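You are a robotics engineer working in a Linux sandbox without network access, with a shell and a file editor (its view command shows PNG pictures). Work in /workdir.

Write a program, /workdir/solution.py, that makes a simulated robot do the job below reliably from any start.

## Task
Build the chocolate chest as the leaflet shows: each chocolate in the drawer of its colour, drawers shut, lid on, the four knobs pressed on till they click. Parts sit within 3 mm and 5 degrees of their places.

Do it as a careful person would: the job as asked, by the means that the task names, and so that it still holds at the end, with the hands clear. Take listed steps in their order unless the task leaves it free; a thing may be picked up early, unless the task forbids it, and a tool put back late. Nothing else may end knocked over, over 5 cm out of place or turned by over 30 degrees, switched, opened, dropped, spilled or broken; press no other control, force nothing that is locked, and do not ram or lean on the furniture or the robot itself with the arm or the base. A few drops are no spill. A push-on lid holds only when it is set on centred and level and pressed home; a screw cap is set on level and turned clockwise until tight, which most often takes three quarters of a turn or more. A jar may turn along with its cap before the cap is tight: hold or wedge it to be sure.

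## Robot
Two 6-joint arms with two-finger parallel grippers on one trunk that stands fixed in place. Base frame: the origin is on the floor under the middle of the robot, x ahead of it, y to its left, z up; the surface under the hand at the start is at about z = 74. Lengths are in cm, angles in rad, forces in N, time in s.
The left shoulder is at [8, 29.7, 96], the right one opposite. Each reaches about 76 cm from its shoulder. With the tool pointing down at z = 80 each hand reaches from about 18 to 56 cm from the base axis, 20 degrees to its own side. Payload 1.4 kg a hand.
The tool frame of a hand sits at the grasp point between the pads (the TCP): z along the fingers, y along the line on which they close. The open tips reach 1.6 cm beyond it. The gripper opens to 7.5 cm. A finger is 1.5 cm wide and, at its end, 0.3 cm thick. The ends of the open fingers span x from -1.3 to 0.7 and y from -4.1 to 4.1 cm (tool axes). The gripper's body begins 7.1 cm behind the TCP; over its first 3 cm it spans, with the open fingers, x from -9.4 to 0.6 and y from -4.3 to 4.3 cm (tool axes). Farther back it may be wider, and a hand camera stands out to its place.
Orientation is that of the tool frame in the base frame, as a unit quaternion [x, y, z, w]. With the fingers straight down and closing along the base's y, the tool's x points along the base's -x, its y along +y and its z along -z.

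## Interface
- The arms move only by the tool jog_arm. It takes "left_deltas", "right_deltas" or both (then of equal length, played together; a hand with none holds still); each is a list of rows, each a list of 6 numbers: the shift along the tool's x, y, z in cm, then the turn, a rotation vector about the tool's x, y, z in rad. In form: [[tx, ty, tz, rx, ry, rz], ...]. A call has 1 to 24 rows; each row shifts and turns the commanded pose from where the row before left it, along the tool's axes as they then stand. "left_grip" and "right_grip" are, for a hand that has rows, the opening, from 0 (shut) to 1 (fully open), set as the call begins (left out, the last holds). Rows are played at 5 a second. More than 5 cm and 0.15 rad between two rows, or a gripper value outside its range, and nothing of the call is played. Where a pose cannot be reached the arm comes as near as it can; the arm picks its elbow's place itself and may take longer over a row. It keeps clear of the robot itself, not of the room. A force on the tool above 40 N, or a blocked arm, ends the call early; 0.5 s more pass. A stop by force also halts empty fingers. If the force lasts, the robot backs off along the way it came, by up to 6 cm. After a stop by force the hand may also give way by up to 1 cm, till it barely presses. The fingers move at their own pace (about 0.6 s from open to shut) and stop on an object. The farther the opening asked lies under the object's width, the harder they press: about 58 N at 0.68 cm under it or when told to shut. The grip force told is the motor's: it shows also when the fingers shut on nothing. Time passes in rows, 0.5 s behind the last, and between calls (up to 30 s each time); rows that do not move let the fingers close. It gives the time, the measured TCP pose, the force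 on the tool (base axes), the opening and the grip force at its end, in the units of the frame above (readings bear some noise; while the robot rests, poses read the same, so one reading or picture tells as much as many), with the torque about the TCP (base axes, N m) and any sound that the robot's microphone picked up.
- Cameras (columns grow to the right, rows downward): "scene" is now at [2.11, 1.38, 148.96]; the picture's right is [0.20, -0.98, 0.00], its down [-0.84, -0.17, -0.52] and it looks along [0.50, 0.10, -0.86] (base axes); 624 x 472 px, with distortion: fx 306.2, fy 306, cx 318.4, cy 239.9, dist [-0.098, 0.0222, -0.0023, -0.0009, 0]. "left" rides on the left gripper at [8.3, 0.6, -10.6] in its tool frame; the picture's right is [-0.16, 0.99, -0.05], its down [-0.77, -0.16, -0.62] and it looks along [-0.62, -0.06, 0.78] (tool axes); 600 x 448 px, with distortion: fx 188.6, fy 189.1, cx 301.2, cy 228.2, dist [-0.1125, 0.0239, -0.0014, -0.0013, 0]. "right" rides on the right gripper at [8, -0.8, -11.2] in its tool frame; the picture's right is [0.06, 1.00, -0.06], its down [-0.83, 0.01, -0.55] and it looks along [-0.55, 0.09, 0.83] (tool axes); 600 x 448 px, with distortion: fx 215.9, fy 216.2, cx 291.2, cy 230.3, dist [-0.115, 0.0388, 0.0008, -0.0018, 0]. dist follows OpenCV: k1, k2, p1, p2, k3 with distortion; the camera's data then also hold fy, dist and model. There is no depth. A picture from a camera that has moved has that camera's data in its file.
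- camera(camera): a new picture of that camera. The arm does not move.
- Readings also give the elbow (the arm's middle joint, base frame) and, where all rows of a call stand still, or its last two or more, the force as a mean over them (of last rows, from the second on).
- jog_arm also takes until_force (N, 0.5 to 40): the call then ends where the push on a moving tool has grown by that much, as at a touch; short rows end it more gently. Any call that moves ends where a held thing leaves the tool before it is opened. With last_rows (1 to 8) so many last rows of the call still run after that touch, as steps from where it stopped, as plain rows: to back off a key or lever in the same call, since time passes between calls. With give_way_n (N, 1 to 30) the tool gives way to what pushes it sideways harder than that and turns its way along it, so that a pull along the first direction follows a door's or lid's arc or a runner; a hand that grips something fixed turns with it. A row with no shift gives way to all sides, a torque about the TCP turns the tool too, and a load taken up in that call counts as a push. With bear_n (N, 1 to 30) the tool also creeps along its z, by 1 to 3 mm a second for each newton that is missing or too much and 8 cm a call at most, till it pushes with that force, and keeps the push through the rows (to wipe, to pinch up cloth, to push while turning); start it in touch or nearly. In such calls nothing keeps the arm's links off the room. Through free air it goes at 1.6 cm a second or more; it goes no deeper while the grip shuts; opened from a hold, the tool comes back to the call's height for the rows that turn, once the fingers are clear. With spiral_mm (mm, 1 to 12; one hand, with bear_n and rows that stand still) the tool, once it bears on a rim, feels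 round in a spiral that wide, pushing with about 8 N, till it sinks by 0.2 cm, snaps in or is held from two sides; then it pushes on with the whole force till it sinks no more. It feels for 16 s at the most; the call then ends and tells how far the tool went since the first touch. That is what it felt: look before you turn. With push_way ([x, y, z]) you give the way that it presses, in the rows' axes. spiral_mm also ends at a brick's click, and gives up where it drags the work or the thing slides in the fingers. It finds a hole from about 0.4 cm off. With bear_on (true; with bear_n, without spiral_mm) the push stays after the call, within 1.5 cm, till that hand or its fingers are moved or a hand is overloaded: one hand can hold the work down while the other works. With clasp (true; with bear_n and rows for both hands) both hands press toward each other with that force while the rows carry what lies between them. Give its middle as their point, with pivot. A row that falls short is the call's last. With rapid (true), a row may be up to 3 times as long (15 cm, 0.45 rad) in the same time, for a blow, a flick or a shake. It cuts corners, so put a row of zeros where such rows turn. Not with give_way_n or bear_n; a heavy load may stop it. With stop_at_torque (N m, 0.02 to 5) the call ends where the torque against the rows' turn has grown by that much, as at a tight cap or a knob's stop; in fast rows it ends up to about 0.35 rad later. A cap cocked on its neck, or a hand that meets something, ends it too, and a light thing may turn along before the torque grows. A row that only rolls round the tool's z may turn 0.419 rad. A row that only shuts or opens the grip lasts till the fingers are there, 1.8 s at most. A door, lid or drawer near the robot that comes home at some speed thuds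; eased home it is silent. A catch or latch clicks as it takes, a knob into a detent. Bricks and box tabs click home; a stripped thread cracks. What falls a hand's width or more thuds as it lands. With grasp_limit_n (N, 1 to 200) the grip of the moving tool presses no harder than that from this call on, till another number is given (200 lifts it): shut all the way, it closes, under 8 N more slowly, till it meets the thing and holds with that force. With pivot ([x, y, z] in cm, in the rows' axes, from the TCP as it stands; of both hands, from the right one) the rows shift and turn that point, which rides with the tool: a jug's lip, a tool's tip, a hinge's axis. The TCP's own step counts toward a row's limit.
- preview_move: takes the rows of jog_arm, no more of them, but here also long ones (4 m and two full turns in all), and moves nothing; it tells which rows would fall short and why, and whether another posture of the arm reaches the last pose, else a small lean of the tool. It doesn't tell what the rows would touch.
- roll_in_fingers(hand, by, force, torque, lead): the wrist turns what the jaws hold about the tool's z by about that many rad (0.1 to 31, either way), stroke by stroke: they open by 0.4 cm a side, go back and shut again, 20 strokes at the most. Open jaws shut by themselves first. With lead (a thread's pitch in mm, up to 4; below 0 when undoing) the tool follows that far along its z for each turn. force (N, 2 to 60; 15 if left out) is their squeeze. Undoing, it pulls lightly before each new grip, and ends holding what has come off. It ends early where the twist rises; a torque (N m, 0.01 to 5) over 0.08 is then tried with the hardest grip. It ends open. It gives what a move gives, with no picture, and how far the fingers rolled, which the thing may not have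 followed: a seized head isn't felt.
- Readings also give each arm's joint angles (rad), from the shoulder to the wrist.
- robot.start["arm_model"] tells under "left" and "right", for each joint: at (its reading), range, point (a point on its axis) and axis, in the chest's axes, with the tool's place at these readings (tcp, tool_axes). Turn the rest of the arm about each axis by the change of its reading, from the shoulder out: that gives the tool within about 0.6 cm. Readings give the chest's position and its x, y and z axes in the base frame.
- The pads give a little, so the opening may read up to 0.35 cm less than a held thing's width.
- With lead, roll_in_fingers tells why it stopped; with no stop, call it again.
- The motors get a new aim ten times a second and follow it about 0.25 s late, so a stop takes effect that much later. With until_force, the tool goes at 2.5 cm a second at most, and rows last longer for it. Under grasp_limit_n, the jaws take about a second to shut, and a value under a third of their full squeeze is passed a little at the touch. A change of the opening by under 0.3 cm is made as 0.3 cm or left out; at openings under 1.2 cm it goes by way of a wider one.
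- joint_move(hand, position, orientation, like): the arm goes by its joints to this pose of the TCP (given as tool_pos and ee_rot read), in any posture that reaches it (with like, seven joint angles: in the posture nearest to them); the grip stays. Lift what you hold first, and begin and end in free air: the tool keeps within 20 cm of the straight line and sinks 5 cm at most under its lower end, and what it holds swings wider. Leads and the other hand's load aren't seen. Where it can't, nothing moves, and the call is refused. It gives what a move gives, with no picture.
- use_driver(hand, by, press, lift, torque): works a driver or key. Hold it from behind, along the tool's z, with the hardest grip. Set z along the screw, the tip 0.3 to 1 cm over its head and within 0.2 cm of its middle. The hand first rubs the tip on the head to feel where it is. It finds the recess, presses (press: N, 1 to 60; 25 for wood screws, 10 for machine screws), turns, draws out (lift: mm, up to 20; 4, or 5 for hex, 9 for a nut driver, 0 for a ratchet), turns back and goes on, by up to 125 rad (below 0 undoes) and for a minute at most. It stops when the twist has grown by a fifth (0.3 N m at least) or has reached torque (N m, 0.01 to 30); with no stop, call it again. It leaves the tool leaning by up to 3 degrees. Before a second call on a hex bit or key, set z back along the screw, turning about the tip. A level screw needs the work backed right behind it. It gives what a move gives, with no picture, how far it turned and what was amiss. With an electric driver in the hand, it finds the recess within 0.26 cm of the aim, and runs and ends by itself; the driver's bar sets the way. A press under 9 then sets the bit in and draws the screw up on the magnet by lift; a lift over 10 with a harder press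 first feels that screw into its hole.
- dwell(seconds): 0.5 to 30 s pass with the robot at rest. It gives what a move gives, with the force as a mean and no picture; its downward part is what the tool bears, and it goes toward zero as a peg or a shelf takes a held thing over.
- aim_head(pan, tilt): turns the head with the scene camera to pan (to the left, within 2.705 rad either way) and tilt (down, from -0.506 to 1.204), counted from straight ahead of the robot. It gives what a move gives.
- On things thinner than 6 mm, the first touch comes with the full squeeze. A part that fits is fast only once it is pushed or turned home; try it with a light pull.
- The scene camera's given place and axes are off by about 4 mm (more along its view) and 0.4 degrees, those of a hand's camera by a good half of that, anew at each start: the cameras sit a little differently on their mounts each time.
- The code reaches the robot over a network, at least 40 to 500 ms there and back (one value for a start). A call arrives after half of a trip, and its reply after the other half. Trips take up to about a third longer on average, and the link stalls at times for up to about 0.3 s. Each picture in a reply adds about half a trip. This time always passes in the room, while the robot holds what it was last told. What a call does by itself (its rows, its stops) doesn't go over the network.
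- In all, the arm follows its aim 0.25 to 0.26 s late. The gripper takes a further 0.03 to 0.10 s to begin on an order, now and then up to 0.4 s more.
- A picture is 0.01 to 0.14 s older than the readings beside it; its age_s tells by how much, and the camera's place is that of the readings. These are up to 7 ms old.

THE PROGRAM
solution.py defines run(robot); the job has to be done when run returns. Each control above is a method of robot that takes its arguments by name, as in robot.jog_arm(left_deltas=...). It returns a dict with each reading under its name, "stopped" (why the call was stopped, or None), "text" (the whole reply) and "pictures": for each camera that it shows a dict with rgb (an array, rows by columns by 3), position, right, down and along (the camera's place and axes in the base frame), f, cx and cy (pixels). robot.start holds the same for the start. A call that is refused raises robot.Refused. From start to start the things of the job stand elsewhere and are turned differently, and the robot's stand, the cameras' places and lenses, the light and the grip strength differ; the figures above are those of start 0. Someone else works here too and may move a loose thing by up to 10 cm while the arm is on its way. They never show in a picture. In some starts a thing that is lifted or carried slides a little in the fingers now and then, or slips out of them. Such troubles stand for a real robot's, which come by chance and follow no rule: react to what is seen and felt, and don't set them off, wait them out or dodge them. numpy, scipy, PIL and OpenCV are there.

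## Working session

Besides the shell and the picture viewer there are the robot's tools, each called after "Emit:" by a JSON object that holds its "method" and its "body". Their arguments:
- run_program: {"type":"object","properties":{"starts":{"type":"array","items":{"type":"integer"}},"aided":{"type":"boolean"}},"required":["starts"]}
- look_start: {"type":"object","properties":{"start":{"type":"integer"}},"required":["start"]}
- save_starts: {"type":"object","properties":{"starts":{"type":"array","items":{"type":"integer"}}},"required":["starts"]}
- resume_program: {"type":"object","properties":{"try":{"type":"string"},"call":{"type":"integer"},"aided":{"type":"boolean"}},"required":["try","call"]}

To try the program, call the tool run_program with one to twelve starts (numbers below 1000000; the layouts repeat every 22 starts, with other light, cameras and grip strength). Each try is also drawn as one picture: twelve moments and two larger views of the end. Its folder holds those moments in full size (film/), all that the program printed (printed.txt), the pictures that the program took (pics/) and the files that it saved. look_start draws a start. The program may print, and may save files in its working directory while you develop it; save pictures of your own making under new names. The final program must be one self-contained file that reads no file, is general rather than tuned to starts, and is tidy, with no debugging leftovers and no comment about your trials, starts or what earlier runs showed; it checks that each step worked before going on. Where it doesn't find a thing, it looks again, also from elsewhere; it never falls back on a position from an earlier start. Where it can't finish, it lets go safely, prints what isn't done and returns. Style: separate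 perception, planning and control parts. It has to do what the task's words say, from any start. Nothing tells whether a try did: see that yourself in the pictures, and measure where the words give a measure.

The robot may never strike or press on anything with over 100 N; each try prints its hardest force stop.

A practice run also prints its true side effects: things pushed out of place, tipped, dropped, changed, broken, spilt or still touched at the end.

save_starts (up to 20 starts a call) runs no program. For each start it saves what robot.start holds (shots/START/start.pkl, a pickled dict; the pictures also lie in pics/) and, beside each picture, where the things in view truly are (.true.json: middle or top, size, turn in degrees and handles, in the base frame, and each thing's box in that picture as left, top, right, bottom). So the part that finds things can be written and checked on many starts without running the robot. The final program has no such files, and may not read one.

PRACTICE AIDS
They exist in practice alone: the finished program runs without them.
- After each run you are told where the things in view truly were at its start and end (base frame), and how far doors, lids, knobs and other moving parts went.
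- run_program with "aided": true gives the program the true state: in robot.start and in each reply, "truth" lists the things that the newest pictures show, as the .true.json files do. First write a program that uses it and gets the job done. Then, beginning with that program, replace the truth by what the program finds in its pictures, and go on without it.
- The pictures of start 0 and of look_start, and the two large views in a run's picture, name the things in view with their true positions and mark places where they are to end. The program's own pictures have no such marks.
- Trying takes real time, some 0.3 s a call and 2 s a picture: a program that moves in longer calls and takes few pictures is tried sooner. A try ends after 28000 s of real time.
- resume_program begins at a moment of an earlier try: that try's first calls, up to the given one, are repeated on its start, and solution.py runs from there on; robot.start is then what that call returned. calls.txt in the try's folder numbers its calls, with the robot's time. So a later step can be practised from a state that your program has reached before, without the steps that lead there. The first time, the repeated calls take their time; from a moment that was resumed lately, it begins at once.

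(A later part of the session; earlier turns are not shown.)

```bash
cd /workdir; cat src/j_control.py
```

```text
# =============================================================================
# Control: soft joints with friction, steered by their readings and by sight
# =============================================================================

FRICTION = np.array([4, 1, 6, 6, 6, 5]) / 1000
SHOULDER_FRICTION_BY_LOAD = 0.0014
STOP_SCATTER = np.array([1.0, 1.5, 2.0, 2.0, 2.2, 2.0]) / 1000
RUN_UP = np.array([0, 12, -13, 14, 12, 12]) / 1000
STIFFNESS = np.array([80, 80, 80, 10, 10, 10]) * 100
FULL_SQUEEZE, LIGHT_SQUEEZE = 200, 1.5
LEAST_JAW_STEP = 0.31
JOINT_SETS = np.array(list(itertools.product((0.0, 1.0), repeat=6)))


class Trouble(Exception):
    """A step did not work out; it may be tried again."""


class Link:
    """The robot's controls, with an ear for clicks and for word that an arm touches something."""

    def __init__(self, robot):
        self.robot, self.clicks, self.leaning = robot, 0, False

    def call(self, control, **arguments):
        try:
            reply = getattr(self.robot, control)(**arguments)
        except self.robot.Refused as refusal:
            raise Trouble(f"{control} is refused: {refusal}") from refusal
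        self.clicks += any(line.startswith("heard") and ("snap" in line or "click" in line)
                           for line in reply["text"].splitlines())
        self.leaning = "leant on" in reply["text"]
        return reply


def gauge(tool, points, axes, tolerance):
    """The matrix that turns a shift and turn of the tool into errors of points that it carries.

    The errors are taken along `axes`, in units of `tolerance` (for all, by axis or by point).
    """
    return np.vstack([np.c_[axes.T, -axes.T @ skew(point - tool[:3, 3])] / allowed[:, None]
                      for point, allowed in zip(points, np.broadcast_to(tolerance, points.shape))]
                     + [np.eye(6)[3:] / 0.06])


def tool_gauge(tool, tolerance):
    return gauge(tool, apply(tool, [(0, -2, 1), (0, 2, 1), (-1, 0, -1)]), np.eye(3), tolerance)


def play(aims, **options):
    """Play motor aims, given for one arm or both, as rows; False if the robot stopped early."""
    link, belief = next((arm.link, arm.belief) for arm in aims)
    rows = {arm.hand + "_deltas": arm.rows(aims[arm]) for arm in aims}
    reply = link.call("jog_arm", **rows, **options)
    belief.read(reply)
    for arm in aims:
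        arm.aim = arm.q if reply["stopped"] else aims[arm][-1]
        pressed = abs(arm.aim - arm.q) > 0.003
        belief.arms[arm.hand].play[pressed] = np.sign(arm.aim - arm.q)[pressed]
    if reply["stopped"]:
        for arm in aims:
            arm.restate()
        for part in (arm.holding() for arm in aims):
            if part and "left the tool" in reply["stopped"]:
                belief.lose(part)
                raise Trouble(f"the {part.name} has slipped out")
    return not reply["stopped"]


def clasp(rest, forces):
    """Let arms push with given forces, without leaving their `rest` postures."""
    goals = {arm: q + jacobian(arm.hand, q)[:3].T @ forces[arm] / STIFFNESS for arm, q in rest.items()}
    count = max(len(arm.steps(arm.aim, goal, 0.8)) for arm, goal in goals.items())
    return play({arm: [*np.linspace(arm.aim, goal, min(count, 22) + 1)[1:], goal]
                 for arm, goal in goals.items()})


class Arm:
    """One arm. It keeps the commanded pose, and learns how far each joint stops short of it."""

    def __init__(self, link, belief, hand):
        self.link, self.belief, self.hand = link, belief, hand
        self.aim, self.grasp = self.q, None
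        self.bias, self.friction, self.way = np.zeros(6), FRICTION.copy(), np.zeros(6)
        self.restate()

    @property
    def q(self):
        return self.belief.arms[self.hand].q

    @property
    def gap(self):
        return self.belief.arms[self.hand].gap

    @property
    def squeeze(self):
        return self.belief.arms[self.hand].squeeze

    @property
    def tool(self):
        return self.belief.pose(self.hand)

    def holding(self):
        return next((part for part in self.belief.parts if part.parent == self.hand), None)

    def restate(self):
        """Set the commanded pose outright, so that program and robot agree on it."""
        T = forward(self.hand, np.clip(self.aim, JOINT_LOW + 0.01, JOINT_HIGH - 0.01))
        with suppress(Trouble):
            self.belief.read(self.link.call(
                "joint_move", hand=self.hand, position=T[:3, 3].tolist(),
                orientation=Rotation.from_matrix(T[:3, :3]).as_quat().tolist()))

    def relax(self):
        """Drop what is left of the last command, and with it any push."""
        if self.send(self.steps(self.aim, self.q, 3.0)):
            self.restate()

    def rows(self, aims):
        poses = [forward(self.hand, q) for q in [self.aim, *aims]]
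        return [untwist(inv(a) @ b).tolist() for a, b in zip(poses, poses[1:])]

    def send(self, aims, opening=None, **options):
        if opening is not None:
            options[self.hand + "_grip"] = float(np.clip(opening / FULLY_OPEN, 0, 1))
        return all(play({self: aims[first:first + 24]}, **options) for first in range(0, len(aims), 24))

    def steps(self, start, goal, step):
        """Even steps of the joints, each within `step` cm and the turn that a row allows."""
        for count in itertools.count(int(abs(goal - start).max() / 0.14) + 1):
            aims = np.linspace(start, goal, count + 1)
            poses = [forward(self.hand, q) for q in aims]
            if (np.array([separation(a, b) for a, b in zip(poses, poses[1:])]) < (step, 0.13)).all():
                return list(aims[1:])

    def sweep(self, postures, opening=None, step=3.2):
        """Pass through postures; if the robot stops on the way, go on more slowly."""
        for number, posture_ in enumerate(postures, 1):
            for slower in (1, 2, 3):
                aims = self.steps(self.aim, posture_, step / slower)
                if number == len(postures):
                    aims[-1:] = [posture_ + ([self.aim, *aims][-2] - posture_) * k for k in (0.3, 0, 0)]
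                if self.send(aims, opening):
                    break
            else:
                return False
        return self.arrived()

    def arrived(self):
        """The robot holds back from its own body without a word; the readings tell."""
        there = abs(self.aim - self.q).max() < 0.06 and not self.link.leaning
        if not there:
            self.relax()
        return there

    def travel(self, q, opening=None):
        """Go to a posture by a clear way. The jaws change their opening once they have room."""
        if abs(q - self.q).max() > 0.3:
            self.restate()
        held = [part for part in self.belief.located() if part.root().parent == self.hand]
        back = inv(self.tool)
        room = Room(self.belief, self.hand, dict.fromkeys(held))
        load = [(part.shape, back @ self.belief.pose(part)) for part in held]
        gaps = [self.gap] if opening is None or abs(opening - self.gap) < 0.3 else [self.gap, opening]
        for _ in range(3):
            if room.clearance(self.q, gaps[-1]) < room.clearance(self.q, gaps[0], limit=0.5):
                self.withdraw(Z)
        return self.sweep(room.route(self.q, q, gaps, load), opening)

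    def shut(self, squeeze, opening=0):
        return self.send([self.aim], opening, grasp_limit_n=squeeze)

    def shut_lightly(self, width):
        """Take hold of a frail thing; False if the fingers meet nothing.

        Jaws that are told to shut press hard for a moment, whatever the limit. So they make one
        slow step that ends just under the thing's width, and a deeper one if that was too little.
        """
        for under in (0.05, 0.13, 0.21, 0.29, 0.37):
            for spare in (1.15, LEAST_JAW_STEP - under):
                self.shut(FULL_SQUEEZE, width + spare)
            self.shut(LIGHT_SQUEEZE, self.gap - LEAST_JAW_STEP)
            if self.squeeze > LIGHT_SQUEEZE:
                return True
        return False

    def open(self, opening):
        return self.send([self.aim], min(opening, FULLY_OPEN))

    def motors(self, T):
        """Motor angles that truly bring the tool to T, with all known errors taken out."""
        q = self.belief.motors_for(self.hand, T, -0.02)
        if q is None:
            return None
        return q + self.belief[self.hand, "offset"] - self.belief.joint_error(self.hand, q)

    def lead(self, way):
        """How far the aim of each joint must be ahead of it to move it that way."""
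        load = abs(gravity_torques(self.hand, self.q)) * np.eye(6)[1]
        return self.bias + way * (self.friction + SHOULDER_FRICTION_BY_LOAD * load)

    def follow(self, moves, **options):
        """Turn the joints by each row of `moves` in turn, leading them by friction and play."""
        belief, taken_up = self.belief, self.belief.arms[self.hand].play
        way, furthest, aims = np.zeros(6), np.zeros(6), []
        for move in moves:
            turning = abs(move - furthest) > np.where(way == 0, 1e-5, 0.002)
            way = np.where(turning, np.sign(move - furthest), way)
            furthest = np.where((move - furthest) * way > 0, move, furthest)
            slack = -belief[self.hand, "play"] * (way - taken_up) * abs(way)
            goal = self.q + move + slack + self.lead(way)
            aims += self.steps(aims[-1] if aims else self.aim, goal, 4.5)
        self.way = way
        return self.send(aims + aims[-1:], **options)

    def glide(self, poses, step=0.6, care=None, **options):
        """Move the tool along straight lines.

        `care` is a gauge of the errors that matter. Joints whose move would add more scatter
        than it removes error stay where they are.
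        """
        path = [U for a, b in zip([self.tool, *poses], poses) for U in straight(a, b, step, 0.1)]
        targets = [self.motors(T) for T in [self.tool, *path]]
        if any(q is None for q in targets):
            return False
        moves = np.array(targets[1:]) - targets[0]
        active, wanted = self.choose_joints(moves, care)
        moves += np.outer(np.linspace(0, 1, len(moves) + 1)[1:], wanted - moves[-1])
        return self.follow(moves * active, **options)

    def withdraw(self, way=None):
        for distance in (3, 2):
            if self.glide([backed_off(self.tool, distance, way)], step=1.0):
                break

    def lift(self, up):
        """Raise the hand; if its load sticks, pull harder by aiming higher."""
        start = self.tool
        for height in (2.5, 3.5, 4.5, 6.0):
            goals = [shifted(start, up * height * share) for share in (1, 0.7, 0.4, 0)]
            self.glide([next((T for T in goals if self.motors(T) is not None), start)])
            if (self.tool[:3, 3] - start[:3, 3]) @ up > 1.0:
                break

    def nudge(self, T, care):
        """A small move. Most joints would stick and then jump, so they take a run-up."""
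        start, goal = self.motors(self.tool), self.motors(T)
        if start is None or goal is None:
            return False
        active, wanted = self.choose_joints(np.array([goal - start]), care)
        return self.follow([wanted - RUN_UP * active * k for k in (1, 1, 0.5, 0)])

    def choose_joints(self, moves, care):
        J = (tool_gauge(self.tool, 0.1) if care is None else care) @ jacobian(
            self.hand, self.q + moves[-1] + self.belief[self.hand, "offset"])
        needed, choices = abs(moves).max(axis=0) > 0.02, []
        for active in JOINT_SETS[(JOINT_SETS >= needed).all(axis=1)]:
            wanted = moves[-1] * active
            wanted += np.linalg.solve((J * active).T @ (J * active) + np.eye(6) * 300,
                                      (J * active).T @ J @ (moves[-1] - wanted))
            miss = np.sum((J @ (wanted - moves[-1])) ** 2) + np.sum((J * active * STOP_SCATTER) ** 2)
            choices.append((miss + 1e3 * (not active.any()), active, wanted))
        return min(choices, key=lambda choice: choice[0])[1:]

    def learn_friction(self, start):
        """After a move through free air: see how far the joints have stopped short."""
        error = (self.aim - self.q - self.lead(self.way)).clip(-0.012, 0.012) * abs(self.way)
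        error *= (abs(self.q - start) > 0.0012) | (error * self.way > 0) | (RUN_UP != 0)
        self.bias = (self.bias + 0.4 * error).clip(-0.015, 0.015)
        self.friction = (self.friction + 0.15 * error * self.way).clip(FRICTION - 0.004, 0.015)

    def miss(self, T, care):
        """The largest error by a gauge, between the tool and T."""
        tool = self.tool
        return abs(care @ np.r_[T[:3, 3] - tool[:3, 3], rot_log(T[:3, :3] @ tool[:3, :3].T)]).max()

    def trim(self, T, care, tries=4):
        """Correct by the readings till the tool is at T, as the gauge has it."""
        for _ in range(tries):
            start, near = self.q, separation(self.tool, T)[0] < 0.8
            if self.miss(T, care) < 1 or not (
                    (self.nudge(T, care) if near else self.glide([T], 1.0)) and self.arrived()):
                break
            self.learn_friction(start)
        return self.miss(T, care) < 1
```

```bash
cd /workdir; cat src/k_skills.py
```

```text
# =============================================================================
# Skills 1: looking and searching
# =============================================================================

OVERVIEW = dict(pan=0.25, tilt=0.95)
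SEARCH_GRID = ((55, 10), (55, 35), (35, 42), (28, 15), (35, -18), (55, -18))


class Observer:
    def __init__(self, robot):
        self.link, self.belief = Link(robot), Belief(robot.start)
        self.lenses = {hand: Lens(robot.start["pictures"][hand]) for hand in HANDS}
        self.arms = {hand: Arm(self.link, self.belief, hand) for hand in HANDS}
        add = self.belief.add_part
        self.carcass, self.lid, self.shelf = add("carcass"), add("lid"), add("shelf")
        self.drawers = {flavour: add("drawer", flavour) for flavour in FLAVOURS}
        self.stand, self.divider = add("stand"), add("divider")
        self.chocolates = {flavour: add("chocolate", flavour) for flavour in FLAVOURS}
        self.knobs = [add("knob") for _ in BAYS]
        self.belief.put(self.divider, self.stand, pose(Z * STAND_FLOOR), np.zeros(6))
        self.table = None

    def park(self, hands=HANDS):
        for hand in hands:
            if abs(self.arms[hand].q - PARKED[hand]).max() > 0.1:
                self.arms[hand].travel(PARKED[hand])

    def use(self, hand):
        self.park([other(hand)])
        return self.arms[hand]

    def view(self, camera):
        shot = self.link.call("camera", camera=camera)["pictures"][camera]
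        if camera not in self.lenses:
            self.lenses[camera] = Lens(shot)
        return View(self.belief, camera, self.lenses[camera], shot)

    def look(self, arm, *focus):
        """Take a picture with a hand. If nothing is where it should be, the hand itself is off."""
        view = self.view(arm.hand)
        track(view, focus)
        loose = [part for part in view.fits if part.parent is None]
        if sum(map(view.denies, loose)) > 1 and not any(map(view.confirms, loose)):
            self.belief.loosen((arm.hand, "drift"), JOINT_DRIFT * 8)
            track(view, focus)
        return view

    def look_at(self, point, distance, *focus, hand=None, **wishes):
        """Look at a point with the given or else the nearer hand; with the other if need be."""
        first = hand or min(HANDS, key=lambda name: norm(point - ARM_BASE[name]))
        for name in (first, other(first)):
            arm = self.use(name)
            q = plan_view(self.belief, name, point, distance, room_needed=1.5, **wishes)
            if q is not None and not arm.holding() and arm.travel(q, FULLY_OPEN):
                break
        return self.look(arm, *focus)

    def inspect(self, part, **wishes):
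        middle = apply(self.belief.pose(part), part.shape.middle)
        return self.look_at(middle, 19 + part.shape.radius, *part.lineage(), **wishes)

    def survey(self):
        """Look over the whole table from the head: what has moved, and what is missing?"""
        belief = self.belief
        self.park()
        belief.loosen("scene", HEAD_DOUBT * 0.3)
        view = self.view("scene")
        if self.table is None:
            self.table = table_outline(view)
            belief.walls.append(side_wall(self.table))
        loose = [part for part in belief.located() if part.parent is None]
        track(view, loose)
        covers = [belief.pose(part) for part in belief.parts
                  if part.tumbled and not part.located and not part.is_round]
        for part in loose:
            if (view.denies(part) and view.fits[part].shown > 0.8 and view.fits[part].fill < 0.55
                    and all(norm((T - belief.pose(part))[:2, 3]) > 12 for T in covers)):
                part.located = False
        for part in belief.parts:
            if not part.located and not part.tumbled:
                find(view, part, self.table)
        return view

    def calibrate(self, arm):
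        """Look at the large parts from unlike postures, which shows the arm's own errors."""
        belief, seen = self.belief, []
        ahead = np.array([42, ARM_BASE[arm.hand][1] / 2])
        targets = sorted((part for part in belief.located() if part.shape.radius > 4),
                         key=lambda part: norm(belief.pose(part)[:2, 3] - ahead) - 4 * part.shape.radius)
        for distance, room_needed in ((30, 7), (26, 5), (22, 3.5), (20, 3), (20, 3)):
            for part in targets:
                middle = apply(belief.pose(part), Z * part.shape.high[2] * 0.8)
                q = plan_view(belief, arm.hand, middle, distance, seen, room_needed)
                if q is not None:
                    seen.append(q)
                    arm.travel(q, FULLY_OPEN)
                    view = self.view(arm.hand)
                    track_fingers(view)
                    track(view)
                    break

    def is_in_haunt(self, part):
        """Look whether a lost part is in the seat that it came from or was going to."""
        haunt, part.haunt = part.haunt, None
        if haunt is None or not haunt[0].root().located:
            return False
        self.belief.put(part, *haunt, ANY_WAY * 0.1)
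        view = self.inspect(part, along=Z if part.kind == "chocolate" else None)
        if view.confirms(part) or track_part(view, part, 2.0 if part.kind == "drawer" else 0.7):
            part.tumbled = part.kind == "chocolate" and spot_in_drawer(view, part, part.parent) is None
        if part.tumbled:
            self.belief.lose(part)
        return part.located

    def likely_spots(self, part, view):
        """Where to look closely for a part that the head's view has not made out."""
        belief, last = self.belief, self.belief.pose(part)[:2, 3]
        patches = sightings(view, part, joined(belief.pieces(part)), view.bodies().values(), self.table)
        spots = [spot for pixel in patches if (spot := on_level(view, pixel, 1.0))[0] < 78]
        if part.is_round and part.tumbled and self.lid.parent is None:
            spots += [apply(belief.pose(drawer), 2 * Z) for drawer in self.drawers.values()]
        behind_chest = belief.pose(self.carcass)[:2, 3] + (9, 0)
        spots.append(np.append(last if part.tumbled else behind_chest, belief.table + 1))
        spots = sorted(spots, key=lambda spot: norm(spot[:2] - last) or 8)[:6]
        return spots + [np.append(spot, belief.table + 1) for spot in SEARCH_GRID]

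    def locate(self, part, untouched=False):
        """Look for a part till it is found: from the head, then closely from two sides."""
        part = part.root()
        if part.located or self.is_in_haunt(part):
            return
        view = self.survey()
        if part.located:
            return
        for spot in self.likely_spots(part, view):
            part.tumbled = not untouched
            view = self.look_at(spot, 23 + part.shape.radius, along=Z)
            if part.tumbled and find_in_drawers(view, part):
                return
            if make_out(view, part, self.table, spot):
                mouth = self.belief.pose(part)[:3, 2] if part.kind == "drawer" else None
                view = self.inspect(part, hand=view.name, unlike=[self.arms[view.name].q], along=mouth)
                if make_out(view, part, self.table) or not view.denies(part):
                    return
                part.located = False
        raise Trouble(f"the {part.name} is not to be seen")


# =============================================================================
# Skills 2: picking up, setting down and changing the grasp
# =============================================================================

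SQUEEZE = {"sides": 6.0, "faces": 6.0}
FINGER_END = np.array([-0.1, PAD_MIDDLE, FINGER_TIP - 0.25])
HANDOVER = pose((37, 16, 21), rot_z(rad(65)))


def is_frail(part, grasp):
    """Chocolate keeps a dent, and card buckles between its edges."""
    return part.kind == "chocolate" or grasp.style in ("ends", "edges") and part.kind != "knob"


class Worker(Observer):
    def __init__(self, robot):
        super().__init__(robot)
        self.home, self.failed_grasps = None, []

    def go(self, arm, tool, opening=None):
        q = posture(self.belief, arm.hand, tool, 0.0)
        if q is None or not arm.travel(q, opening):
            raise Trouble(f"the {arm.hand} hand does not get to its place")

    def is_still_there(self, arm, part, may_step_aside):
        """Look at a part that is about to be grasped; from elsewhere, if something hides it."""
        sought = self.stand if part.parent is self.stand else part
        view = self.look(arm, sought, sought.root())
        track_fingers(view)
        if sought.parent is None and may_step_aside and not view.tells_of(sought):
            view = self.inspect(sought, hand=arm.hand)
            self.use(arm.hand)
        if sought.parent is None and view.tells_of(sought):
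            if sought.tumbled or view.fits[sought].merit < 1.35:
                make_out(view, sought, self.table)
        if view.denies(sought) and sought.parent not in HANDS:
            if view.fits[sought].support < 0.3 or view.fits[sought].fill < 0.7:
                self.belief.lose(sought)
        return sought.located

    def approach(self, arm, part, grasp):
        """Bring the open jaws round a part; False if it lies otherwise than planned for."""
        belief, planned = self.belief, self.belief.pose(part)

        def target():
            return belief.pose(part) @ tool_in_part(grasp, belief.scale)

        for distance in (7, 2.5):
            q = posture(belief, arm.hand, backed_off(target(), distance), 0.01)
            if q is not None:
                arm.travel(q, opening_for(grasp, belief.scale))
                if not self.is_still_there(arm, part, distance > 5):
                    self.failed_grasps.append((arm.hand, grasp))
                    raise Trouble(f"the {part.name} is not where it was")
                if ((np.array(separation(planned, belief.pose(part))) > (1.5, 0.25)).any()
                        or posture(belief, arm.hand, target(), 0.01) is None):
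                    return False
        if separation(arm.tool, target())[0] > 5 or not any(
                arm.trim(target(), tool_gauge(target(), tolerance)) for tolerance in (0.15, 0.35)):
            self.failed_grasps.append((arm.hand, grasp))
            arm.withdraw()
            raise Trouble(f"the hand does not get to the {part.name}")
        if grasp.press is not None:
            arm.glide([shifted(target(), belief.pose(part)[:3, :3] @ grasp.press)], step=0.2)
        return True

    def pick(self, arm, part, grasp):
        """Shut the jaws that stand round a part, and lift it; till then the grasp counts as failed."""
        belief, giver = self.belief, self.arms.get(part.parent)
        width, seated = grasp.width * belief.scale, isinstance(part.parent, Part)
        up = belief.pose(part)[:3, :3] @ grasp.lean[:, 2] if seated else Z
        self.failed_grasps.append((arm.hand, grasp))
        if is_frail(part, grasp):
            caught = arm.shut_lightly(width)
        else:
            arm.shut(SQUEEZE.get(grasp.style, FULL_SQUEEZE))
            caught = arm.gap >= min(width - 0.28, 0.1)
        if not caught or abs(arm.gap + 0.08 - width) > (1.2 if part is self.lid else 0.4):
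            arm.open(opening_for(grasp, belief.scale))
            arm.withdraw()
            raise Trouble(f"the fingers have missed the {part.name}")
        part.haunt = (part.parent, part.local) if seated else None
        self.take_hold(arm, part, grasp)
        if giver:
            giver.open(FULLY_OPEN)
            giver.withdraw(-giver.tool[:3, 2])
        if grasp.style == "peg":
            arm.glide([shifted(arm.tool, belief.pose(part)[:3, :3] @ (0, -8, 0.6))], step=0.5)
        arm.lift(up)
        self.check_hold(arm, part, self.look(arm, part))
        self.failed_grasps.pop()

    def take_hold(self, arm, part, grasp):
        """The pads centre the part and lay its faces flat against them."""
        belief = self.belief
        belief.attach(part, arm.hand)
        belief.loosen(part, (0.06, 0.3, 0.06, 0.08, 0.02, 0.08))
        R = part.local[:3, :3]
        lever, closing = R @ grasp.point * belief.scale, R @ grasp.axes[:, 1]
        J = np.array([[*Y, *np.cross(lever, Y)], [0, 0, 0, *X], [0, 0, 0, *Z]])
        error = np.r_[PAD_MIDDLE - part.local[1, 3] - lever[1], np.cross(closing, Y)[::2]]
        flat = 0.025 if grasp.style in ("round", "ends", "edges") else 0.005
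        information = np.diag(np.array([0.04, flat, flat]) ** -2)
        belief.update(belief.columns(part, J), information, information @ error)
        arm.grasp = settled(grasp)

    def check_hold(self, arm, part, view):
        """The jaws tell little of a thin wall or of a light hold; then the picture decides."""
        width, light = arm.grasp.width * self.belief.scale, is_frail(part, arm.grasp)
        felt = arm.gap > min(0.45 * width, 1.0) and (arm.squeeze > 0.5 or not light)
        seen = (width < 0.25 or light) and not view.denies(part) and self.is_between_fingers(part)
        if not (felt or seen):
            self.belief.lose(part)
            arm.open(opening_for(arm.grasp, self.belief.scale))
            raise Trouble(f"the {part.name} is not in the hand")
        if view.denies(part) and view.fits[part].fill < 0.85 and not track_part(view, part, 1.5):
            raise Trouble(f"the {part.name} has shifted in the hand")
        if part.kind == "drawer" and part.local[1, :3] @ arm.grasp.axes[:, 1] < 0:
            raise Trouble(f"the {part.name} is the wrong way round")
        if not self.is_between_fingers(part):
            raise Trouble(f"the {part.name} is sliding out of the hand")

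    def is_between_fingers(self, part):
        tips = apply(inv(part.local), FINGER_END) / self.belief.scale
        outside = norm(tips - np.clip(tips, part.shape.low, part.shape.high))
        return outside < 0.35 + 0.5 * part.is_round

    def let_go(self, arm, part, parent, local, spare=None, way=None):
        self.belief.put(part, parent, local, (ON_TABLE if parent is None else ANY_WAY) * 0.12)
        part.tumbled = False
        arm.open(max(arm.gap, 0) + (spare or arm.grasp.spare))
        arm.withdraw(way)

    def set_down(self, arm, part, T):
        belief = self.belief
        for height in (2.0, 1.2, 0.6):
            q = posture(belief, arm.hand, shifted(T, Z * height) @ inv(part.local), 0.01)
            if q is not None and arm.travel(q):
                break
        else:
            raise Trouble(f"the {part.name} does not get to its place")
        view = self.look(arm, part)
        if view.denies(part):
            track_part(view, part, 1.5)
        above = shifted(T, Z * 0.4) @ inv(part.local)
        arm.trim(above, gauge(above, apply(T, part.shape.boxes[0]), np.eye(3), (0.3, 0.3, 0.12)))
        arm.glide([shifted(above, -Z * 0.5)], step=0.3)
        rest = come_to_rest(belief, part, belief.pose(part))
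        unsure = part.tumbled and (part.is_round or part.kind == "drawer" and tilt_of(rest) < 0.15)
        self.let_go(arm, part, None, shifted(rest, -Z * belief.table))
        part.tumbled, part.haunt = not lies_upright(belief, part), None
        part.glimpses = [[Guess(1.7, 0, rest, False)]]
        if unsure or self.look(arm, part).denies(part):
            belief.lose(part)
            self.locate(part)

    def ground(self, part):
        zone = work_zone(self.home, self.belief.scale)
        return FreeGround(self.belief, part, self.table, zone[:0] if part is self.carcass else zone)

    def stations(self, part):
        return self.ground(part).stations()

    def put_aside(self, arm):
        """Set a held part down: right below if there is room, else in a free place."""
        belief, part = self.belief, arm.holding()
        room, tool = Room(belief, arm.hand, {part: None}, False), inv(part.local)
        self.use(arm.hand)
        places = [come_to_rest(belief, part, belief.pose(part))] + [T for T, _ in self.stations(part)]
        lost = [belief.pose(gone) for gone in belief.parts if not gone.located]
        places.sort(key=lambda T: any(norm((T - last)[:2, 3]) < 11 for last in lost))
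        for fall, T in itertools.product((0, 0.6, 1.2, 2.5), places):
            q = posture(belief, arm.hand, shifted(T, Z * (fall + 0.6)) @ tool, 0.03)
            if q is not None and room.clearance(q, arm.gap + 2, [(part.shape, part.local)]) > 0.4:
                return self.set_down(arm, part, shifted(T, Z * fall))
        raise Trouble(f"there is no place for the {part.name}")

    def pull_out(self, drawer):
        """Take a drawer out of the chest by its peg; gives the arm."""
        arm = self.use("left")
        if not self.approach(arm, drawer, PEG_GRASP):
            raise Trouble(f"the {drawer.name} has been moved")
        self.pick(arm, drawer, PEG_GRASP)
        return arm

    def empty(self, drawer):
        """The fingers do not get round what lies loose in a drawer, so it is tipped out."""
        belief = self.belief
        if drawer.parent is self.carcass:
            arm = self.pull_out(drawer)
        else:
            arm = self.fetch(drawer, lambda _, g: 0 if (g.style, g.pitch) == ("sides", 42) else None)
        way = plan_tipping(belief, arm.hand, drawer, self.ground(drawer).spots()[:4])
        if way is None or not (arm.travel(way[0]) and arm.sweep(way[1:])):
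            raise Trouble(f"the {drawer.name} cannot be tipped")
        shaken = way[-1] + np.eye(6)[0] * 0.06 * -np.sign(way[-1][4])
        arm.send((arm.steps(way[-1], shaken, 4.5) + arm.steps(shaken, way[-1], 4.5)) * 6)
        for part in belief.family(drawer)[1:]:
            belief.lose(part)
        arm.sweep([q - np.eye(6)[1] * 0.06 for q in way[::-1]])
        self.put_aside(arm)

    def draw_out(self, part):
        """A part that cannot be grasped is looked at anew; if that has been done, it is shifted."""
        stroke = part.tumbled and plan_stroke(self.belief, part)
        if stroke:
            hand, first, last = stroke
            arm, down = self.use(hand), -Z * lies_flat(self.belief, part)
            self.go(arm, shifted(first, Z), 0)
            self.look(arm, part)
            arm.glide([shifted(first, down * 0.8), shifted(last, down * (0.6 + part.local[2, 3]))])
            arm.withdraw(Z)
        self.belief.lose(part)

    def hold_out(self, plate):
        """A plate that lies flat is taken by its edges and held upright for the other hand."""
        belief = self.belief

        def end_cost(hand, grasp):
            square, sticks_out = abs(grasp.axes[0, 2]) > 0.99, grasp.point[1] * grasp.axes[1, 0] < -1
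            return 0 if hand == "right" and square and sticks_out else None

        if plate.local[2, 3] > 0.5 and plan_stroke(belief, plate):
            self.draw_out(plate)
        arm = self.fetch(plate, end_cost)
        plate.local = max(half_turns(belief, plate, plate.local), key=lambda T: T[2, 0] + T[0, 1])
        self.go(arm, shifted(HANDOVER, Z * belief.table) @ inv(plate.local))
        self.check_hold(arm, plate, self.look(arm, plate))

    def fetch(self, part, end_cost):
        """Get a part into a hand with a grasp that `end_cost` accepts; gives the arm."""
        belief = self.belief
        for _ in range(9):
            self.locate(part)
            if part.tumbled and part.parent in self.drawers.values():
                self.empty(part.parent)
                raise Trouble(f"the {part.name} had fallen into a drawer")
            holder = self.arms.get(part.parent)
            if holder and end_cost(holder.hand, holder.grasp) is not None:
                return self.use(holder.hand)
            if holder and part is not self.divider:
                self.put_aside(holder)
                continue
            if part.kind == "drawer" and part.facing < FACING_SURE and lies_upright(belief, part):
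                self.inspect(part, along=belief.pose(part)[:3, 1])
            stands = part is not self.divider or not lies_upright(belief, part)
            hands = [hand for hand in HANDS if not self.arms[hand].holding()]
            leg = plan_pick(belief, part, hands, end_cost, self.stations(part) if stands else [],
                            self.failed_grasps)
            if leg is None:
                if part.parent is None:
                    self.draw_out(part)
                raise Trouble(f"there is no way to grasp the {part.name}")
            hand, grasp, station = leg
            arm = self.arms[hand] if holder else self.use(hand)
            if self.approach(arm, part, grasp):
                self.pick(arm, part, grasp)
                if station is not None:
                    self.set_down(self.use(hand), part, station)
        raise Trouble(f"the {part.name} does not come to hand")

    def move(self, part, places):
        """Move a part over the table to the first of some places (pose, cost) that it can go to."""
        @lru_cache(maxsize=None)
        def room(hand, index):
            return Room(self.belief, hand, {part: places[index][0]}, False)

        def best_place(hand, grasp):
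            for index, (T, toll) in enumerate(places):
                cost = grasp_cost(room(hand, index), grasp, T, 0.05 if part.parent == hand else 0.12)
                if cost is not None:
                    return cost + toll, T
            return None, None

        arm = self.fetch(part, lambda hand, grasp: best_place(hand, grasp)[0])
        self.set_down(arm, part, best_place(arm.hand, arm.grasp)[1])

    def stand_up(self, drawer):
        """A fallen drawer may hide its open side, so it has to be seen upright before it is used."""
        if not lies_upright(self.belief, drawer):
            self.move(drawer, [place for place in self.stations(drawer) if tilt_of(place[0]) < 0.15])
        if not lies_upright(self.belief, drawer):
            raise Trouble(f"the {drawer.name} does not stand upright")
```

```bash
cd /workdir; cat src/i_ways.py src/l_fitting.py src/m_job.py
```

```text
# =============================================================================
# Planning 3: the way of each part into its seat
# =============================================================================

def stage(y, z, tilt, tolerance, free=False, x=0.0, roll=0.0):
    """A pose short of the seat; `free` if nothing touches there.

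    The far edge is `tilt` degrees down, and the right edge `roll` degrees.
    """
    return SimpleNamespace(offset=pose((x, y, z), rot_x(-rad(tilt)) @ rot_y(rad(roll))), free=free,
                           tolerance=np.array(tolerance))


def way_in(points, stages, hands, spare, retreat=None, doubt=(0.04, 0, 0), tries=(0, 1, -1, 2, -2),
           push=None):
    """`points` on the part are steered through `stages`; `tries` are off by multiples of `doubt`."""
    return SimpleNamespace(points=np.array(points, float), stages=stages, hands=hands, spare=spare,
                           retreat=retreat, side_steps=np.outer(tries, doubt), push=push)


def last_push(point, opening, lookout):
    """The fingertips push the part home at `point`; then the hand looks at it from `lookout`."""
    return SimpleNamespace(point=np.array(point), opening=opening, lookout=lookout)


def foot(x, y):
    return [(-x, y, 0), (x, y, 0), (-x, -y, 0), (x, -y, 0)]


def drawer_way(sticking_out, lookout_height):
    lookout = pose((0, -3.5, lookout_height), tool_axes(QUARTER, rad(15)))
    return way_in(foot(2.6, 3.3), [
        stage(-8.3, 1.0, 0, 1.0),
        stage(-7.3, 0.5, 0, [(0.045, 0.2, 0.15)] * 2 + [(0.08, 0.2, 0.2)] * 2, free=True),
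        stage(-5.8, 0.45, 0, (0.15, 0.4, 0.3)),
        stage(-4.5, 0.3, 0, (0.2, 0.45, 0.3)),
        stage(-sticking_out, 0.05, 0, (0.2, 0.4, 0.3))], ("left",), 1.2,
        tries=(0, 1, -1, 3, -3, 6, -6), push=last_push(PEG[:3, 3], 2.8, lookout))


WAYS_IN = {
    "divider": way_in([(0, 3.2, 0), (0, 3.2, 3.4), (0, -3.2, 0)], [
        stage(-6.0, 5.5, 5, 1.0),
        stage(-0.3, 4.1, 5, [(0.03, 0.13, 0.15), (0.07, 0.2, 0.3), (0.1, 0.3, 0.3)], free=True),
        stage(-0.3, 2.9, 5, (0.15, 0.3, 0.4)),
        stage(0.2, 1.5, 1.5, (0.12, 0.35, 0.4)),
        stage(0.35, 0.05, 1.2, (0.15, 0.7, 0.28))], ("left",), 1.2,
        push=last_push((0, -3.22, 1.6), 0.0, pose((-6, -4.5, 9), tool_axes(rad(62), rad(22))))),
    "lower drawer": drawer_way(2.6, 11.2),
    "upper drawer": drawer_way(1.95, 9.5),
    "shelf": way_in(foot(6.0, 3.2), [
        stage(-1.0, 7.0, 6, 1.0),
        stage(-0.35, 5.55, 6, [(0.04, 0.15, 0.15)] * 2 + [(0.06, 0.2, 0.2)] * 2, free=True),
        stage(-0.35, 4.4, 6, (0.15, 0.3, 0.3)),
        stage(0.15, 4.35, 4, (0.15, 0.3, 0.3)),
        stage(0.15, 3.2, 0, (0.2, 0.35, 0.45)),
        stage(0.0, -0.2, 0, (0.2, 0.3, 0.5))], ("left",), 1.5),
    "lid": way_in(foot(6.6, 3.8), [
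        stage(0.35, 3.4, 6, 1.0, x=0.35, roll=3.5),
        stage(0.35, 2.0, 6, (0.13, 0.13, 0.15), x=0.35, roll=3.5, free=True),
        stage(0.35, 1.05, 6, 0.3, x=0.35, roll=3.5),
        stage(-0.2, 1.0, 6, (0.25, 0.25, 0.35), x=-0.2, roll=3.5),
        stage(-0.17, -0.25, 0, (0.35, 0.35, 0.55), x=-0.17)], HANDS, 2.0, Z),
    "chocolate": way_in([(0, 0, 0)], [
        stage(-0.07, 4.2, 0, 1.0),
        stage(-0.07, 3.4, 0, (0.12, 0.2, 0.4), free=True),
        stage(-0.07, 1.2, 0, (0.07, 0.1, 0.2), free=True),
        stage(-0.07, 0.45, 0, (0.15, 0.25, 0.35)),
        stage(0, 0.2, 0, (0.2, 0.5, 0.42))], HANDS, 0.45, Z, (0.04, 0.08, 0)),
    "knob": way_in([(0, 0, 0), (0, 0, 1.8)], [
        stage(1.8, 2.2, 0, 1.0),
        stage(0.05, 0.85, 0, [(0.04, 0.15, 0.05), (0.08, 0.2, 0.09)], free=True),
        stage(0.12, -0.15, 0, (0.2, 0.45, 0.32))], ("left",), 1.5, None, (0.02, 0.06, 0)),
}


def seatings(kind):
    """The ways (turn, cost) in which a part may be held while it goes into its seat."""
    if kind == "chocolate":
        return [(pose(Z * 1.3 * rad(lean), rot_z(rad(yaw)) @ rot_x(side * rad(lean))), cost)
                for lean, cost in ((0, 0.0), (6, 0.3), (11, 0.7)) for side in (1, -1)[:1 + bool(lean)]
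                for yaw in (-10, -5, 0, 5, 10, 170, 175, 180, 185, 190)]
    if kind == "knob":
        return [(pose(R=rot_z(QUARTER)), 0.0)]
    return [(np.eye(4), 0.0)] + [(HALF_TURN, 0.0)] * (kind != "drawer")


def plan_seating(belief, part, seat, way):
    """A function that gives the cost and the turn of the best seating for a hand and a grasp."""
    known = {}
    rooms = {hand: Room(belief, hand, {part: None}, False) for hand in way.hands}
    first, last = (seat @ belief.scaled(way.stages[k].offset) for k in (0, -1))

    def cost_of(hand, grasp, turn):
        before = posture(belief, hand, first @ turn @ tool_in_part(grasp, belief.scale))
        if before is None:
            return None
        cost = grasp_cost(rooms[hand], grasp, last @ turn, 0.15, way.spare, way.retreat)
        return None if cost is None else cost + 2 * posture_cost(before)

    def best(hand, grasp):
        if (hand not in way.hands or grasp.style in ("wall", "ends", "edges")
                or part.kind == "chocolate" and grasp.pitch not in (0, 10)):
            return None, None
        even = pose(R=rot_z(-grasp.heading * part.is_round))
        key = hand, *(even @ tool_in_part(grasp, 1)).round(3).ravel()
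        if key not in known:
            choices = [(cost + toll + 0.8 * (1 + ((turn @ even)[:3, :3] @ grasp.axes)[0, 1]), turn)
                       for turn, toll in seatings(part.kind)
                       if (cost := cost_of(hand, grasp, turn @ even)) is not None]
            known[key] = min(choices, key=lambda choice: choice[0], default=(None, np.eye(4)))
        return known[key][0], known[key][1] @ even

    return best


def release_lift(belief, part):
    """How much higher a deeply held chocolate is let go, so that the fingertips stay off its cup."""
    tips = apply(inv(part.local), (0, PAD_MIDDLE, FINGER_TIP))[2] / belief.scale
    return Z * np.clip(CUP_DEPTH - tips, 0, 0.45) * (part.kind == "chocolate")


def plan_backing(belief, carcass, drawer):
    """The right hand's pose on the chest, and its opening, with both fingertips behind a peg."""
    x, _, z = apply(drawer.local, PEG[:3, 3] * belief.scale)
    room, choices = Room(belief, "right"), []
    for (slant, opening), lean in itertools.product(((15, 4.5), (25, 3.6), (35, 2.8), (45, 2.2)),
                                                    (-25, -15)):
        tips = pose((x, BACK_WALL * belief.scale, z), rot_y(rad(slant)) @ tool_axes(QUARTER, rad(lean)))
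        tool = tips @ pose((-0.6, 0, -FINGER_TIP))
        q = posture(belief, "right", belief.pose(carcass) @ shifted(tool, 1.2 * Y))
        if q is not None:
            crowding = 0.5 - room.clearance(q, opening, limit=0.5)
            choices.append((posture_cost(q) + 0.04 * (slant + lean) + 6 * crowding, tool, opening))
    return min(choices, key=lambda choice: choice[0], default=(0, None, None))[1:]


# =============================================================================
# Skills 3: fitting parts into the chest
# =============================================================================

PRESS_FORCES = (4, 7, 10, 13, 16, 20)


class Fitter(Worker):
    def place_on(self, parent, local):
        return self.belief.pose(parent) @ self.belief.scaled(local)

    def watch(self, arm, part, *others):
        view = self.look(arm, part, *others, self.carcass)
        if part.parent == arm.hand:
            self.check_hold(arm, part, view)
        if view.denies(self.carcass) and not track_part(view, self.carcass, 2.0):
            raise Trouble("the chest is not where it was")
        return view

    def go_to_chest(self, arm, tool, opening=None):
        """Travel to the chest, and make sure that nobody has moved it meanwhile."""
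        chest, before = self.carcass, self.belief.pose(self.carcass)
        self.go(arm, tool, opening)
        view = self.look(arm, chest, *filter(None, [arm.holding()]))
        if (view.denies(chest) and not track_part(view, chest, 2.0)
                or separation(before, self.belief.pose(chest))[0] > 1.5):
            self.survey()
            raise Trouble("the chest has been moved")

    def look_from_side(self, arm, plate):
        """A hand sees a plate that it holds only edge on, so the other hand looks at its face."""
        helper, T = self.arms[other(arm.hand)], self.belief.pose(plate)
        q = plan_view(self.belief, helper.hand, T[:3, 3] + Z, 29, along=T[:3, 0])
        if q is not None and helper.travel(q, FULLY_OPEN):
            self.belief.loosen(plate, freedom(plate) * 0.3)
            self.look(helper, plate, self.carcass)
        self.park([helper.hand])

    def steer(self, arm, part, parent, local, points, step):
        """Move, look and correct till points of the held part are where `local` puts them."""
        def goal():
            place = self.place_on(parent, local)
            tool = place @ inv(part.local)
            return tool, gauge(tool, apply(place, points * self.belief.scale),
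                               self.belief.pose(parent)[:3, :3], step.tolerance)

        chest = self.belief.pose(self.carcass)
        for _ in range(4 if step.free else 2):
            tool, care = goal()
            if step.free:
                arm.trim(tool, care * 1.2)
            else:
                arm.glide([tool], step=0.35, care=care)
            self.watch(arm, part, self.carcass if part.kind == "knob" else parent)
            if arm.miss(*goal()) < 1:
                return True
            if separation(chest, self.belief.pose(self.carcass))[0] > 0.35:
                return False
        return step.free and arm.miss(*goal()) < 2.5

    def guide(self, arm, step, aim, turn):
        """Lead a held part through the stages of its way; False where it catches."""
        part, parent = step.part, step.parent
        self.watch(arm, part, parent)
        if part is self.divider:
            self.look_from_side(arm, part)
        if part.kind == "knob":
            self.back_chest(parent)
        self.link.clicks, points = 0, apply(inv(turn), step.way.points)
        through = all(self.steer(arm, part, parent, aim @ stage_.offset @ turn, points, stage_)
                      for stage_ in step.way.stages[1:])
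        if part.kind != "knob":
            return through
        part.fast = (through or self.link.clicks > 0) and self.press_home(arm, part, parent)
        return part.fast

    def insert(self, step):
        """Fetch a part and put it into its seat; where it catches, draw back and aim anew."""
        belief, part, parent, seat, way = self.belief, *step
        seating = plan_seating(belief, part, self.place_on(parent, seat), way)
        arm = self.fetch(part, lambda hand, grasp: seating(hand, grasp)[0])
        turn = seating(arm.hand, arm.grasp)[1]

        def tool_at(stage_):
            return self.place_on(parent, seat @ stage_.offset @ turn) @ inv(part.local)

        self.go_to_chest(arm, tool_at(way.stages[0]))
        rest = belief.scaled(seat) @ pose(R=rot_z(yaw_of(turn)))
        part.haunt, is_in = None if part is self.divider else (parent, rest), False
        for side_step in way.side_steps:
            aim = seat @ pose(side_step + release_lift(belief, part))
            try:
                is_in = self.guide(arm, step, aim, turn)
            finally:
                if not is_in and arm.holding():
                    arm.glide([tool_at(stage_) for stage_ in way.stages[1::-1]])
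            if is_in:
                short = (inv(self.place_on(parent, seat)) @ belief.pose(part))[1, 3]
                self.let_go(arm, part, parent, shifted(rest, Y * short * (part.kind == "drawer")),
                            way.spare, way.retreat)
                return self.check_seat(arm, part)
        part.tumbled = part.is_round
        raise Trouble(f"the {part.name} does not go in")

    def check_seat(self, arm, part):
        """Look at a part that has been let go; from above, if it does not show from here."""
        view = self.watch(arm, part, part.parent)
        if not view.confirms(part):
            view = self.inspect(part, hand=arm.hand, along=Z)
        if view.denies(part) and view.fits[part].fill < 0.8:
            self.belief.lose(part)
            raise Trouble(f"the {part.name} has not stayed in its seat")

    def back_chest(self, drawer):
        """Set the right hand's fingertips against the back wall, behind a drawer's peg."""
        belief, arm, chest = self.belief, self.arms["right"], self.carcass
        tool, opening = plan_backing(belief, chest, drawer)
        if tool is None:
            raise Trouble("the right hand does not get behind the chest")
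        if (np.array(separation(arm.tool, belief.pose(chest) @ tool)) > (1.5, 0.1)).any():
            self.go(arm, belief.pose(chest) @ shifted(tool, 1.2 * Y), opening)
        self.look(arm, chest)
        arm.glide([belief.pose(chest) @ shifted(tool, -0.05 * Y)], step=0.4)
        self.look(arm, chest)

    def press_home(self, arm, knob, drawer):
        """Press a knob against the backing hand, ever harder till it clicks.

        If no click is heard, a light pull tells: a knob that is fast takes the drawer along.
        """
        backer, push = self.arms["right"], self.belief.pose(self.carcass)[:3, 1]
        rest = {arm: arm.q, backer: backer.q}
        for force in PRESS_FORCES:
            if self.link.clicks or not clasp(rest, {arm: push * force, backer: -push * force}):
                break
        clasp(rest, dict.fromkeys(rest, np.zeros(3)))
        if self.link.clicks:
            return True
        arm.glide([shifted(arm.tool, -0.9 * push)], step=0.3)
        self.watch(arm, knob, drawer)
        return separation(self.belief.pose(knob), self.place_on(drawer, PEG))[0] < 0.15

    def push_home(self, step):
        """Push a part that lies in the chest to the back, with both fingertips."""
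        belief, arm, part, push = self.belief, self.use("left"), step.part, step.way.push
        seat, has_knob = belief.scaled(step.seat), any(kin.fast for kin in belief.family(part))
        tips = seat @ pose(push.point * belief.scale, tool_axes(QUARTER, rad(44)))
        leeway = 0.1 + 0.1 * push.opening

        def tool(ahead, up=0.0):
            place = belief.pose(self.carcass) @ shifted(tips, (0, ahead, up))
            return place @ pose((0.6, 0, -FINGER_TIP))

        for beyond in (0.15, 0.3, 0.45):
            start = min(part.local[1, 3] - seat[1, 3], 0) - 1.2 - 1.9 * has_knob
            self.go(arm, tool(start - 1.0, 2.0), push.opening)
            arm.trim(tool(start), tool_gauge(tool(start), (leeway, leeway, 0.3)))
            arm.glide([tool(beyond)], step=0.35, care=tool_gauge(tool(beyond), 0.2))
            belief.put(part, self.carcass, seat, freedom(part) * 0.2)
            arm.glide([tool(start), tool(start - 0.5, 3.0)], step=1.5)
            self.go(arm, belief.pose(self.carcass) @ seat @ push.lookout, FULLY_OPEN)
            self.check_seat(arm, part)
            if self.sits(step):
                return
        if part is self.divider:
            belief.attach(part, None)
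        elif not has_knob:
            self.pull_out(part)
        raise Trouble(f"the {part.name} does not go home")

    def sits(self, step):
        """Whether a part was in its seat when last seen. It cannot be too deep or too far back."""
        part = step.part
        off = inv(self.belief.scaled(step.seat)) @ part.local
        distance = norm(np.clip(off[:3, 3], (-1, -1, 0), (1, part.is_round, part.kind != "chocolate")))
        return (part.located and part.parent is step.parent and not part.tumbled
                and (part.fast or part.kind != "knob")
                and distance < (0.18 if step.way.push else 0.28) and tilt_of(off) < rad(4)
                and norm(off[:3, 3]) < 0.6)


# =============================================================================
# The job
# =============================================================================

Step = namedtuple("Step", "part parent seat way")
TRIES = 10
OTHER_GAZES = (dict(pan=0.15, tilt=0.65), dict(pan=0.6, tilt=0.8), dict(pan=-0.25, tilt=0.8))


class Builder(Fitter):
    def __init__(self, robot):
        super().__init__(robot)
        self.steps, self.divider_kept = [], False

    def prepare(self):
        """Read the leaflet, find the parts and learn the errors of both arms."""
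        for hand in HANDS:
            self.arms[hand].sweep([PARKED[hand]])
        self.steps = self.leaflet_steps(self.read_order())
        self.survey()
        for hand in HANDS:
            self.calibrate(self.use(hand))
        for part in self.belief.parts:
            with suppress(Trouble):
                self.locate(part, untouched=True)

    def read_order(self):
        votes = Counter()
        for gaze in (OVERVIEW, *OTHER_GAZES):
            self.link.call("aim_head", **gaze)
            votes.update(read_leaflet(self.view("scene")))
            (order, best), (_, second) = votes.most_common(2)
            if best > 1.15 * second:
                self.link.call("aim_head", **OVERVIEW)
                return order
        raise Trouble("the leaflet cannot be read")

    def leaflet_steps(self, order):
        """What the leaflet shows, in its order; `order` gives each bay's colour."""
        def frame_step(part):
            return Step(part, self.carcass, SEATS[part.kind], WAYS_IN[part.kind])

        def row_steps(bays, way):
            drawers = [Step(self.drawers[order[bay]], self.carcass, BAYS[bay], way) for bay in bays]
            return drawers + [Step(self.chocolates[order[bay]], self.drawers[order[bay]], CUP,
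                                   WAYS_IN["chocolate"]) for bay in bays]

        return [frame_step(self.divider), *row_steps((1, 0), WAYS_IN["lower drawer"]),
                frame_step(self.shelf), *row_steps((3, 2), WAYS_IN["upper drawer"]),
                frame_step(self.lid),
                *(Step(knob, self.drawers[order[bay]], PEG, WAYS_IN["knob"])
                  for knob, bay in zip(self.knobs, (1, 0, 3, 2)))]

    def make_room(self, wanted):
        """Have the chest stand at its building place, with nothing but `wanted` near its front."""
        belief, chest = self.belief, self.carcass
        self.locate(chest)
        if self.home is None:
            self.home = plan_home(belief, chest, self.table)
        self.home[2, 3] = belief.table
        astray = (np.array(separation(belief.pose(chest), self.home)) > (2.5, 0.2)).any()
        astray &= self.lid.parent is not chest
        place, margin = (self.home, 2.0) if astray else (belief.pose(chest), 1.0)
        for part in in_the_way(belief, chest, place, margin):
            if part is not self.stand and (astray or part is not wanted):
                self.move(part, self.stations(part))
        if astray:
            self.move(chest, [(self.home, 0)])

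    def fit(self, step):
        part = step.part
        for earlier in self.steps[:[s.part for s in self.steps].index(part)]:
            if not self.sits(earlier):
                self.fit(earlier)
        self.locate(part)
        self.make_room(part)
        if part is self.divider and part.parent is None and abs(self.belief.pose(part)[2, 0]) > 0.75:
            self.hold_out(part)
        if part.kind == "drawer" and part.parent is None:
            self.stand_up(part)
        if not (self.sits(step) or step.way.push and part.parent is step.parent):
            self.insert(step)
        if step.way.push:
            self.push_home(step)
        if part.kind == "chocolate" and not self.sits(step):
            self.belief.lose(part)
            self.locate(part)
        if not self.sits(step):
            part.tumbled = part.kind == "chocolate"
            raise Trouble(f"the {part.name} does not sit right")

    def check_front(self):
        """Look at the finished chest, and put right what has moved."""
        arm, chest = self.use("left"), self.carcass
        lookout = pose((0, -8.5, 10.5), tool_axes(QUARTER, rad(35)))
        self.go_to_chest(arm, self.belief.pose(chest) @ lookout, FULLY_OPEN)
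        self.watch(arm, self.lid, *self.drawers.values())
        for step in self.steps:
            if step.part.kind in ("drawer", "lid") and not self.sits(step):
                self.fit(step)

    def take_stock(self):
        """Empty the hands and see anew where everything is.

        The divider cannot stand by itself, so it gets a second chance in the hand.
        """
        for arm in self.arms.values():
            if arm.holding() is self.divider:
                self.divider_kept = not self.divider_kept
                if self.divider_kept:
                    continue
            if arm.holding():
                self.put_aside(arm)
        self.survey()
        for part in self.belief.parts:
            if part.tumbled:
                self.locate(part)

    def persist(self, action, *arguments):
        """Try again after a setback, or after a picture that the fitting could make nothing of."""
        for _ in range(TRIES):
            try:
                if self.steps:
                    self.take_stock()
                return action(*arguments)
            except (Trouble, ValueError, ArithmeticError, cv2.error) as trouble:
                print(f"Setback: {trouble}.")
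        raise Trouble("too many setbacks in one step")

    def build(self):
        self.persist(self.prepare)
        for step in self.steps:
            self.persist(self.fit, step)
        self.persist(self.check_front)

    def clear_hands(self):
        for arm in self.arms.values():
            with suppress(Trouble):
                if arm.holding():
                    self.put_aside(arm)
        with suppress(Trouble):
            self.park()


def run(robot):
    builder = Builder(robot)
    try:
        builder.build()
        print("The chest is built.")
    except Trouble as trouble:
        missing = [step.part.name for step in builder.steps if not builder.sits(step)]
        print(f"Stopped: {trouble}. Not done: {', '.join(missing) or 'the checks'}.")
    finally:
        builder.clear_hands()
```

```bash
cd /workdir; ls runs/087_start510/pics | tail -n +1400 | head -60; sed -n 640,670p runs/087_start510/calls.txt | cut -c1-260; cat tools/pc.py
```

```text
640 1122.1 s jog_arm
641 1122.4 s camera
642 1124.3 s jog_arm
643 1126.2 s jog_arm
644 1128.2 s jog_arm
645 1130.0 s jog_arm
646 1131.3 s jog_arm
647 1132.6 s jog_arm
648 1133.7 s jog_arm
649 1135.8 s jog_arm
650 1136.2 s camera
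651 1137.6 s joint_move
652 1139.4 s jog_arm
653 1142.6 s jog_arm
654 1143.6 s joint_move
655 1144.7 s joint_move
656 1149.4 s jog_arm
657 1149.8 s camera
658 1150.5 s camera
659 1151.9 s joint_move
660 1156.7 s jog_arm
661 1157.2 s camera
662 1158.7 s joint_move
663 1161.1 s jog_arm
664 1161.5 s camera
665 1163.1 s joint_move
666 1167.5 s jog_arm
667 1167.8 s camera
668 1170.2 s jog_arm
669 1170.5 s camera
670 1172.7 s jog_arm
# pc.py RUN_startS zoom x0 y0 w h cols t1 t2 ... : raw hand pictures at robot times (or #index)
import sys,glob,cv2,numpy as np
d='/workdir/runs/'+sys.argv[1];z=float(sys.argv[2]);x,y,w,h,cols=map(int,sys.argv[3:8])
fs=sorted(glob.glob(d+'/pics/*.png')+glob.glob(d+'/pics/*.jpg'),key=lambda f:int(f.split('/')[-1].split('_')[0]))
ims=[]
for a in sys.argv[8:]:
    f=min(fs,key=lambda f:abs(int(f.split('/')[-1].split('_')[0])-int(a)));im=cv2.imread(f)
    if 'scene' not in f:im=im[::-1,::-1]
    im=cv2.resize(im[y:y+h,x:x+w],None,fx=z,fy=z,interpolation=cv2.INTER_CUBIC if z>1 else cv2.INTER_AREA)
    cv2.putText(im,f.split('/')[-1][:-4],(2,12),0,0.45,(0,255,255));ims.append(im)
H=max(i.shape[0] for i in ims);W=max(i.shape[1] for i in ims);M=np.zeros((-(-len(ims)//cols)*H,cols*W,3),'u1')
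for k,i in enumerate(ims): M[k//cols*H:k//cols*H+i.shape[0],k%cols*W:k%cols*W+i.shape[1]]=i
cv2.imwrite('/tmp/ov.png',M)
```

```bash
cd /workdir; ls runs/087_start510/pics | grep -v json | sort -n | awk -F_ '$1>=695 && $1<=730'; python3 tools/pc.py 087_start510 1 0 0 624 472 2 712 714 718
```

```text
695_left.png
704_left.png
712_scene.png
713_scene.png
716_left.png
719_left.png
722_left.png
724_left.png
726_left.png
729_left.png
```

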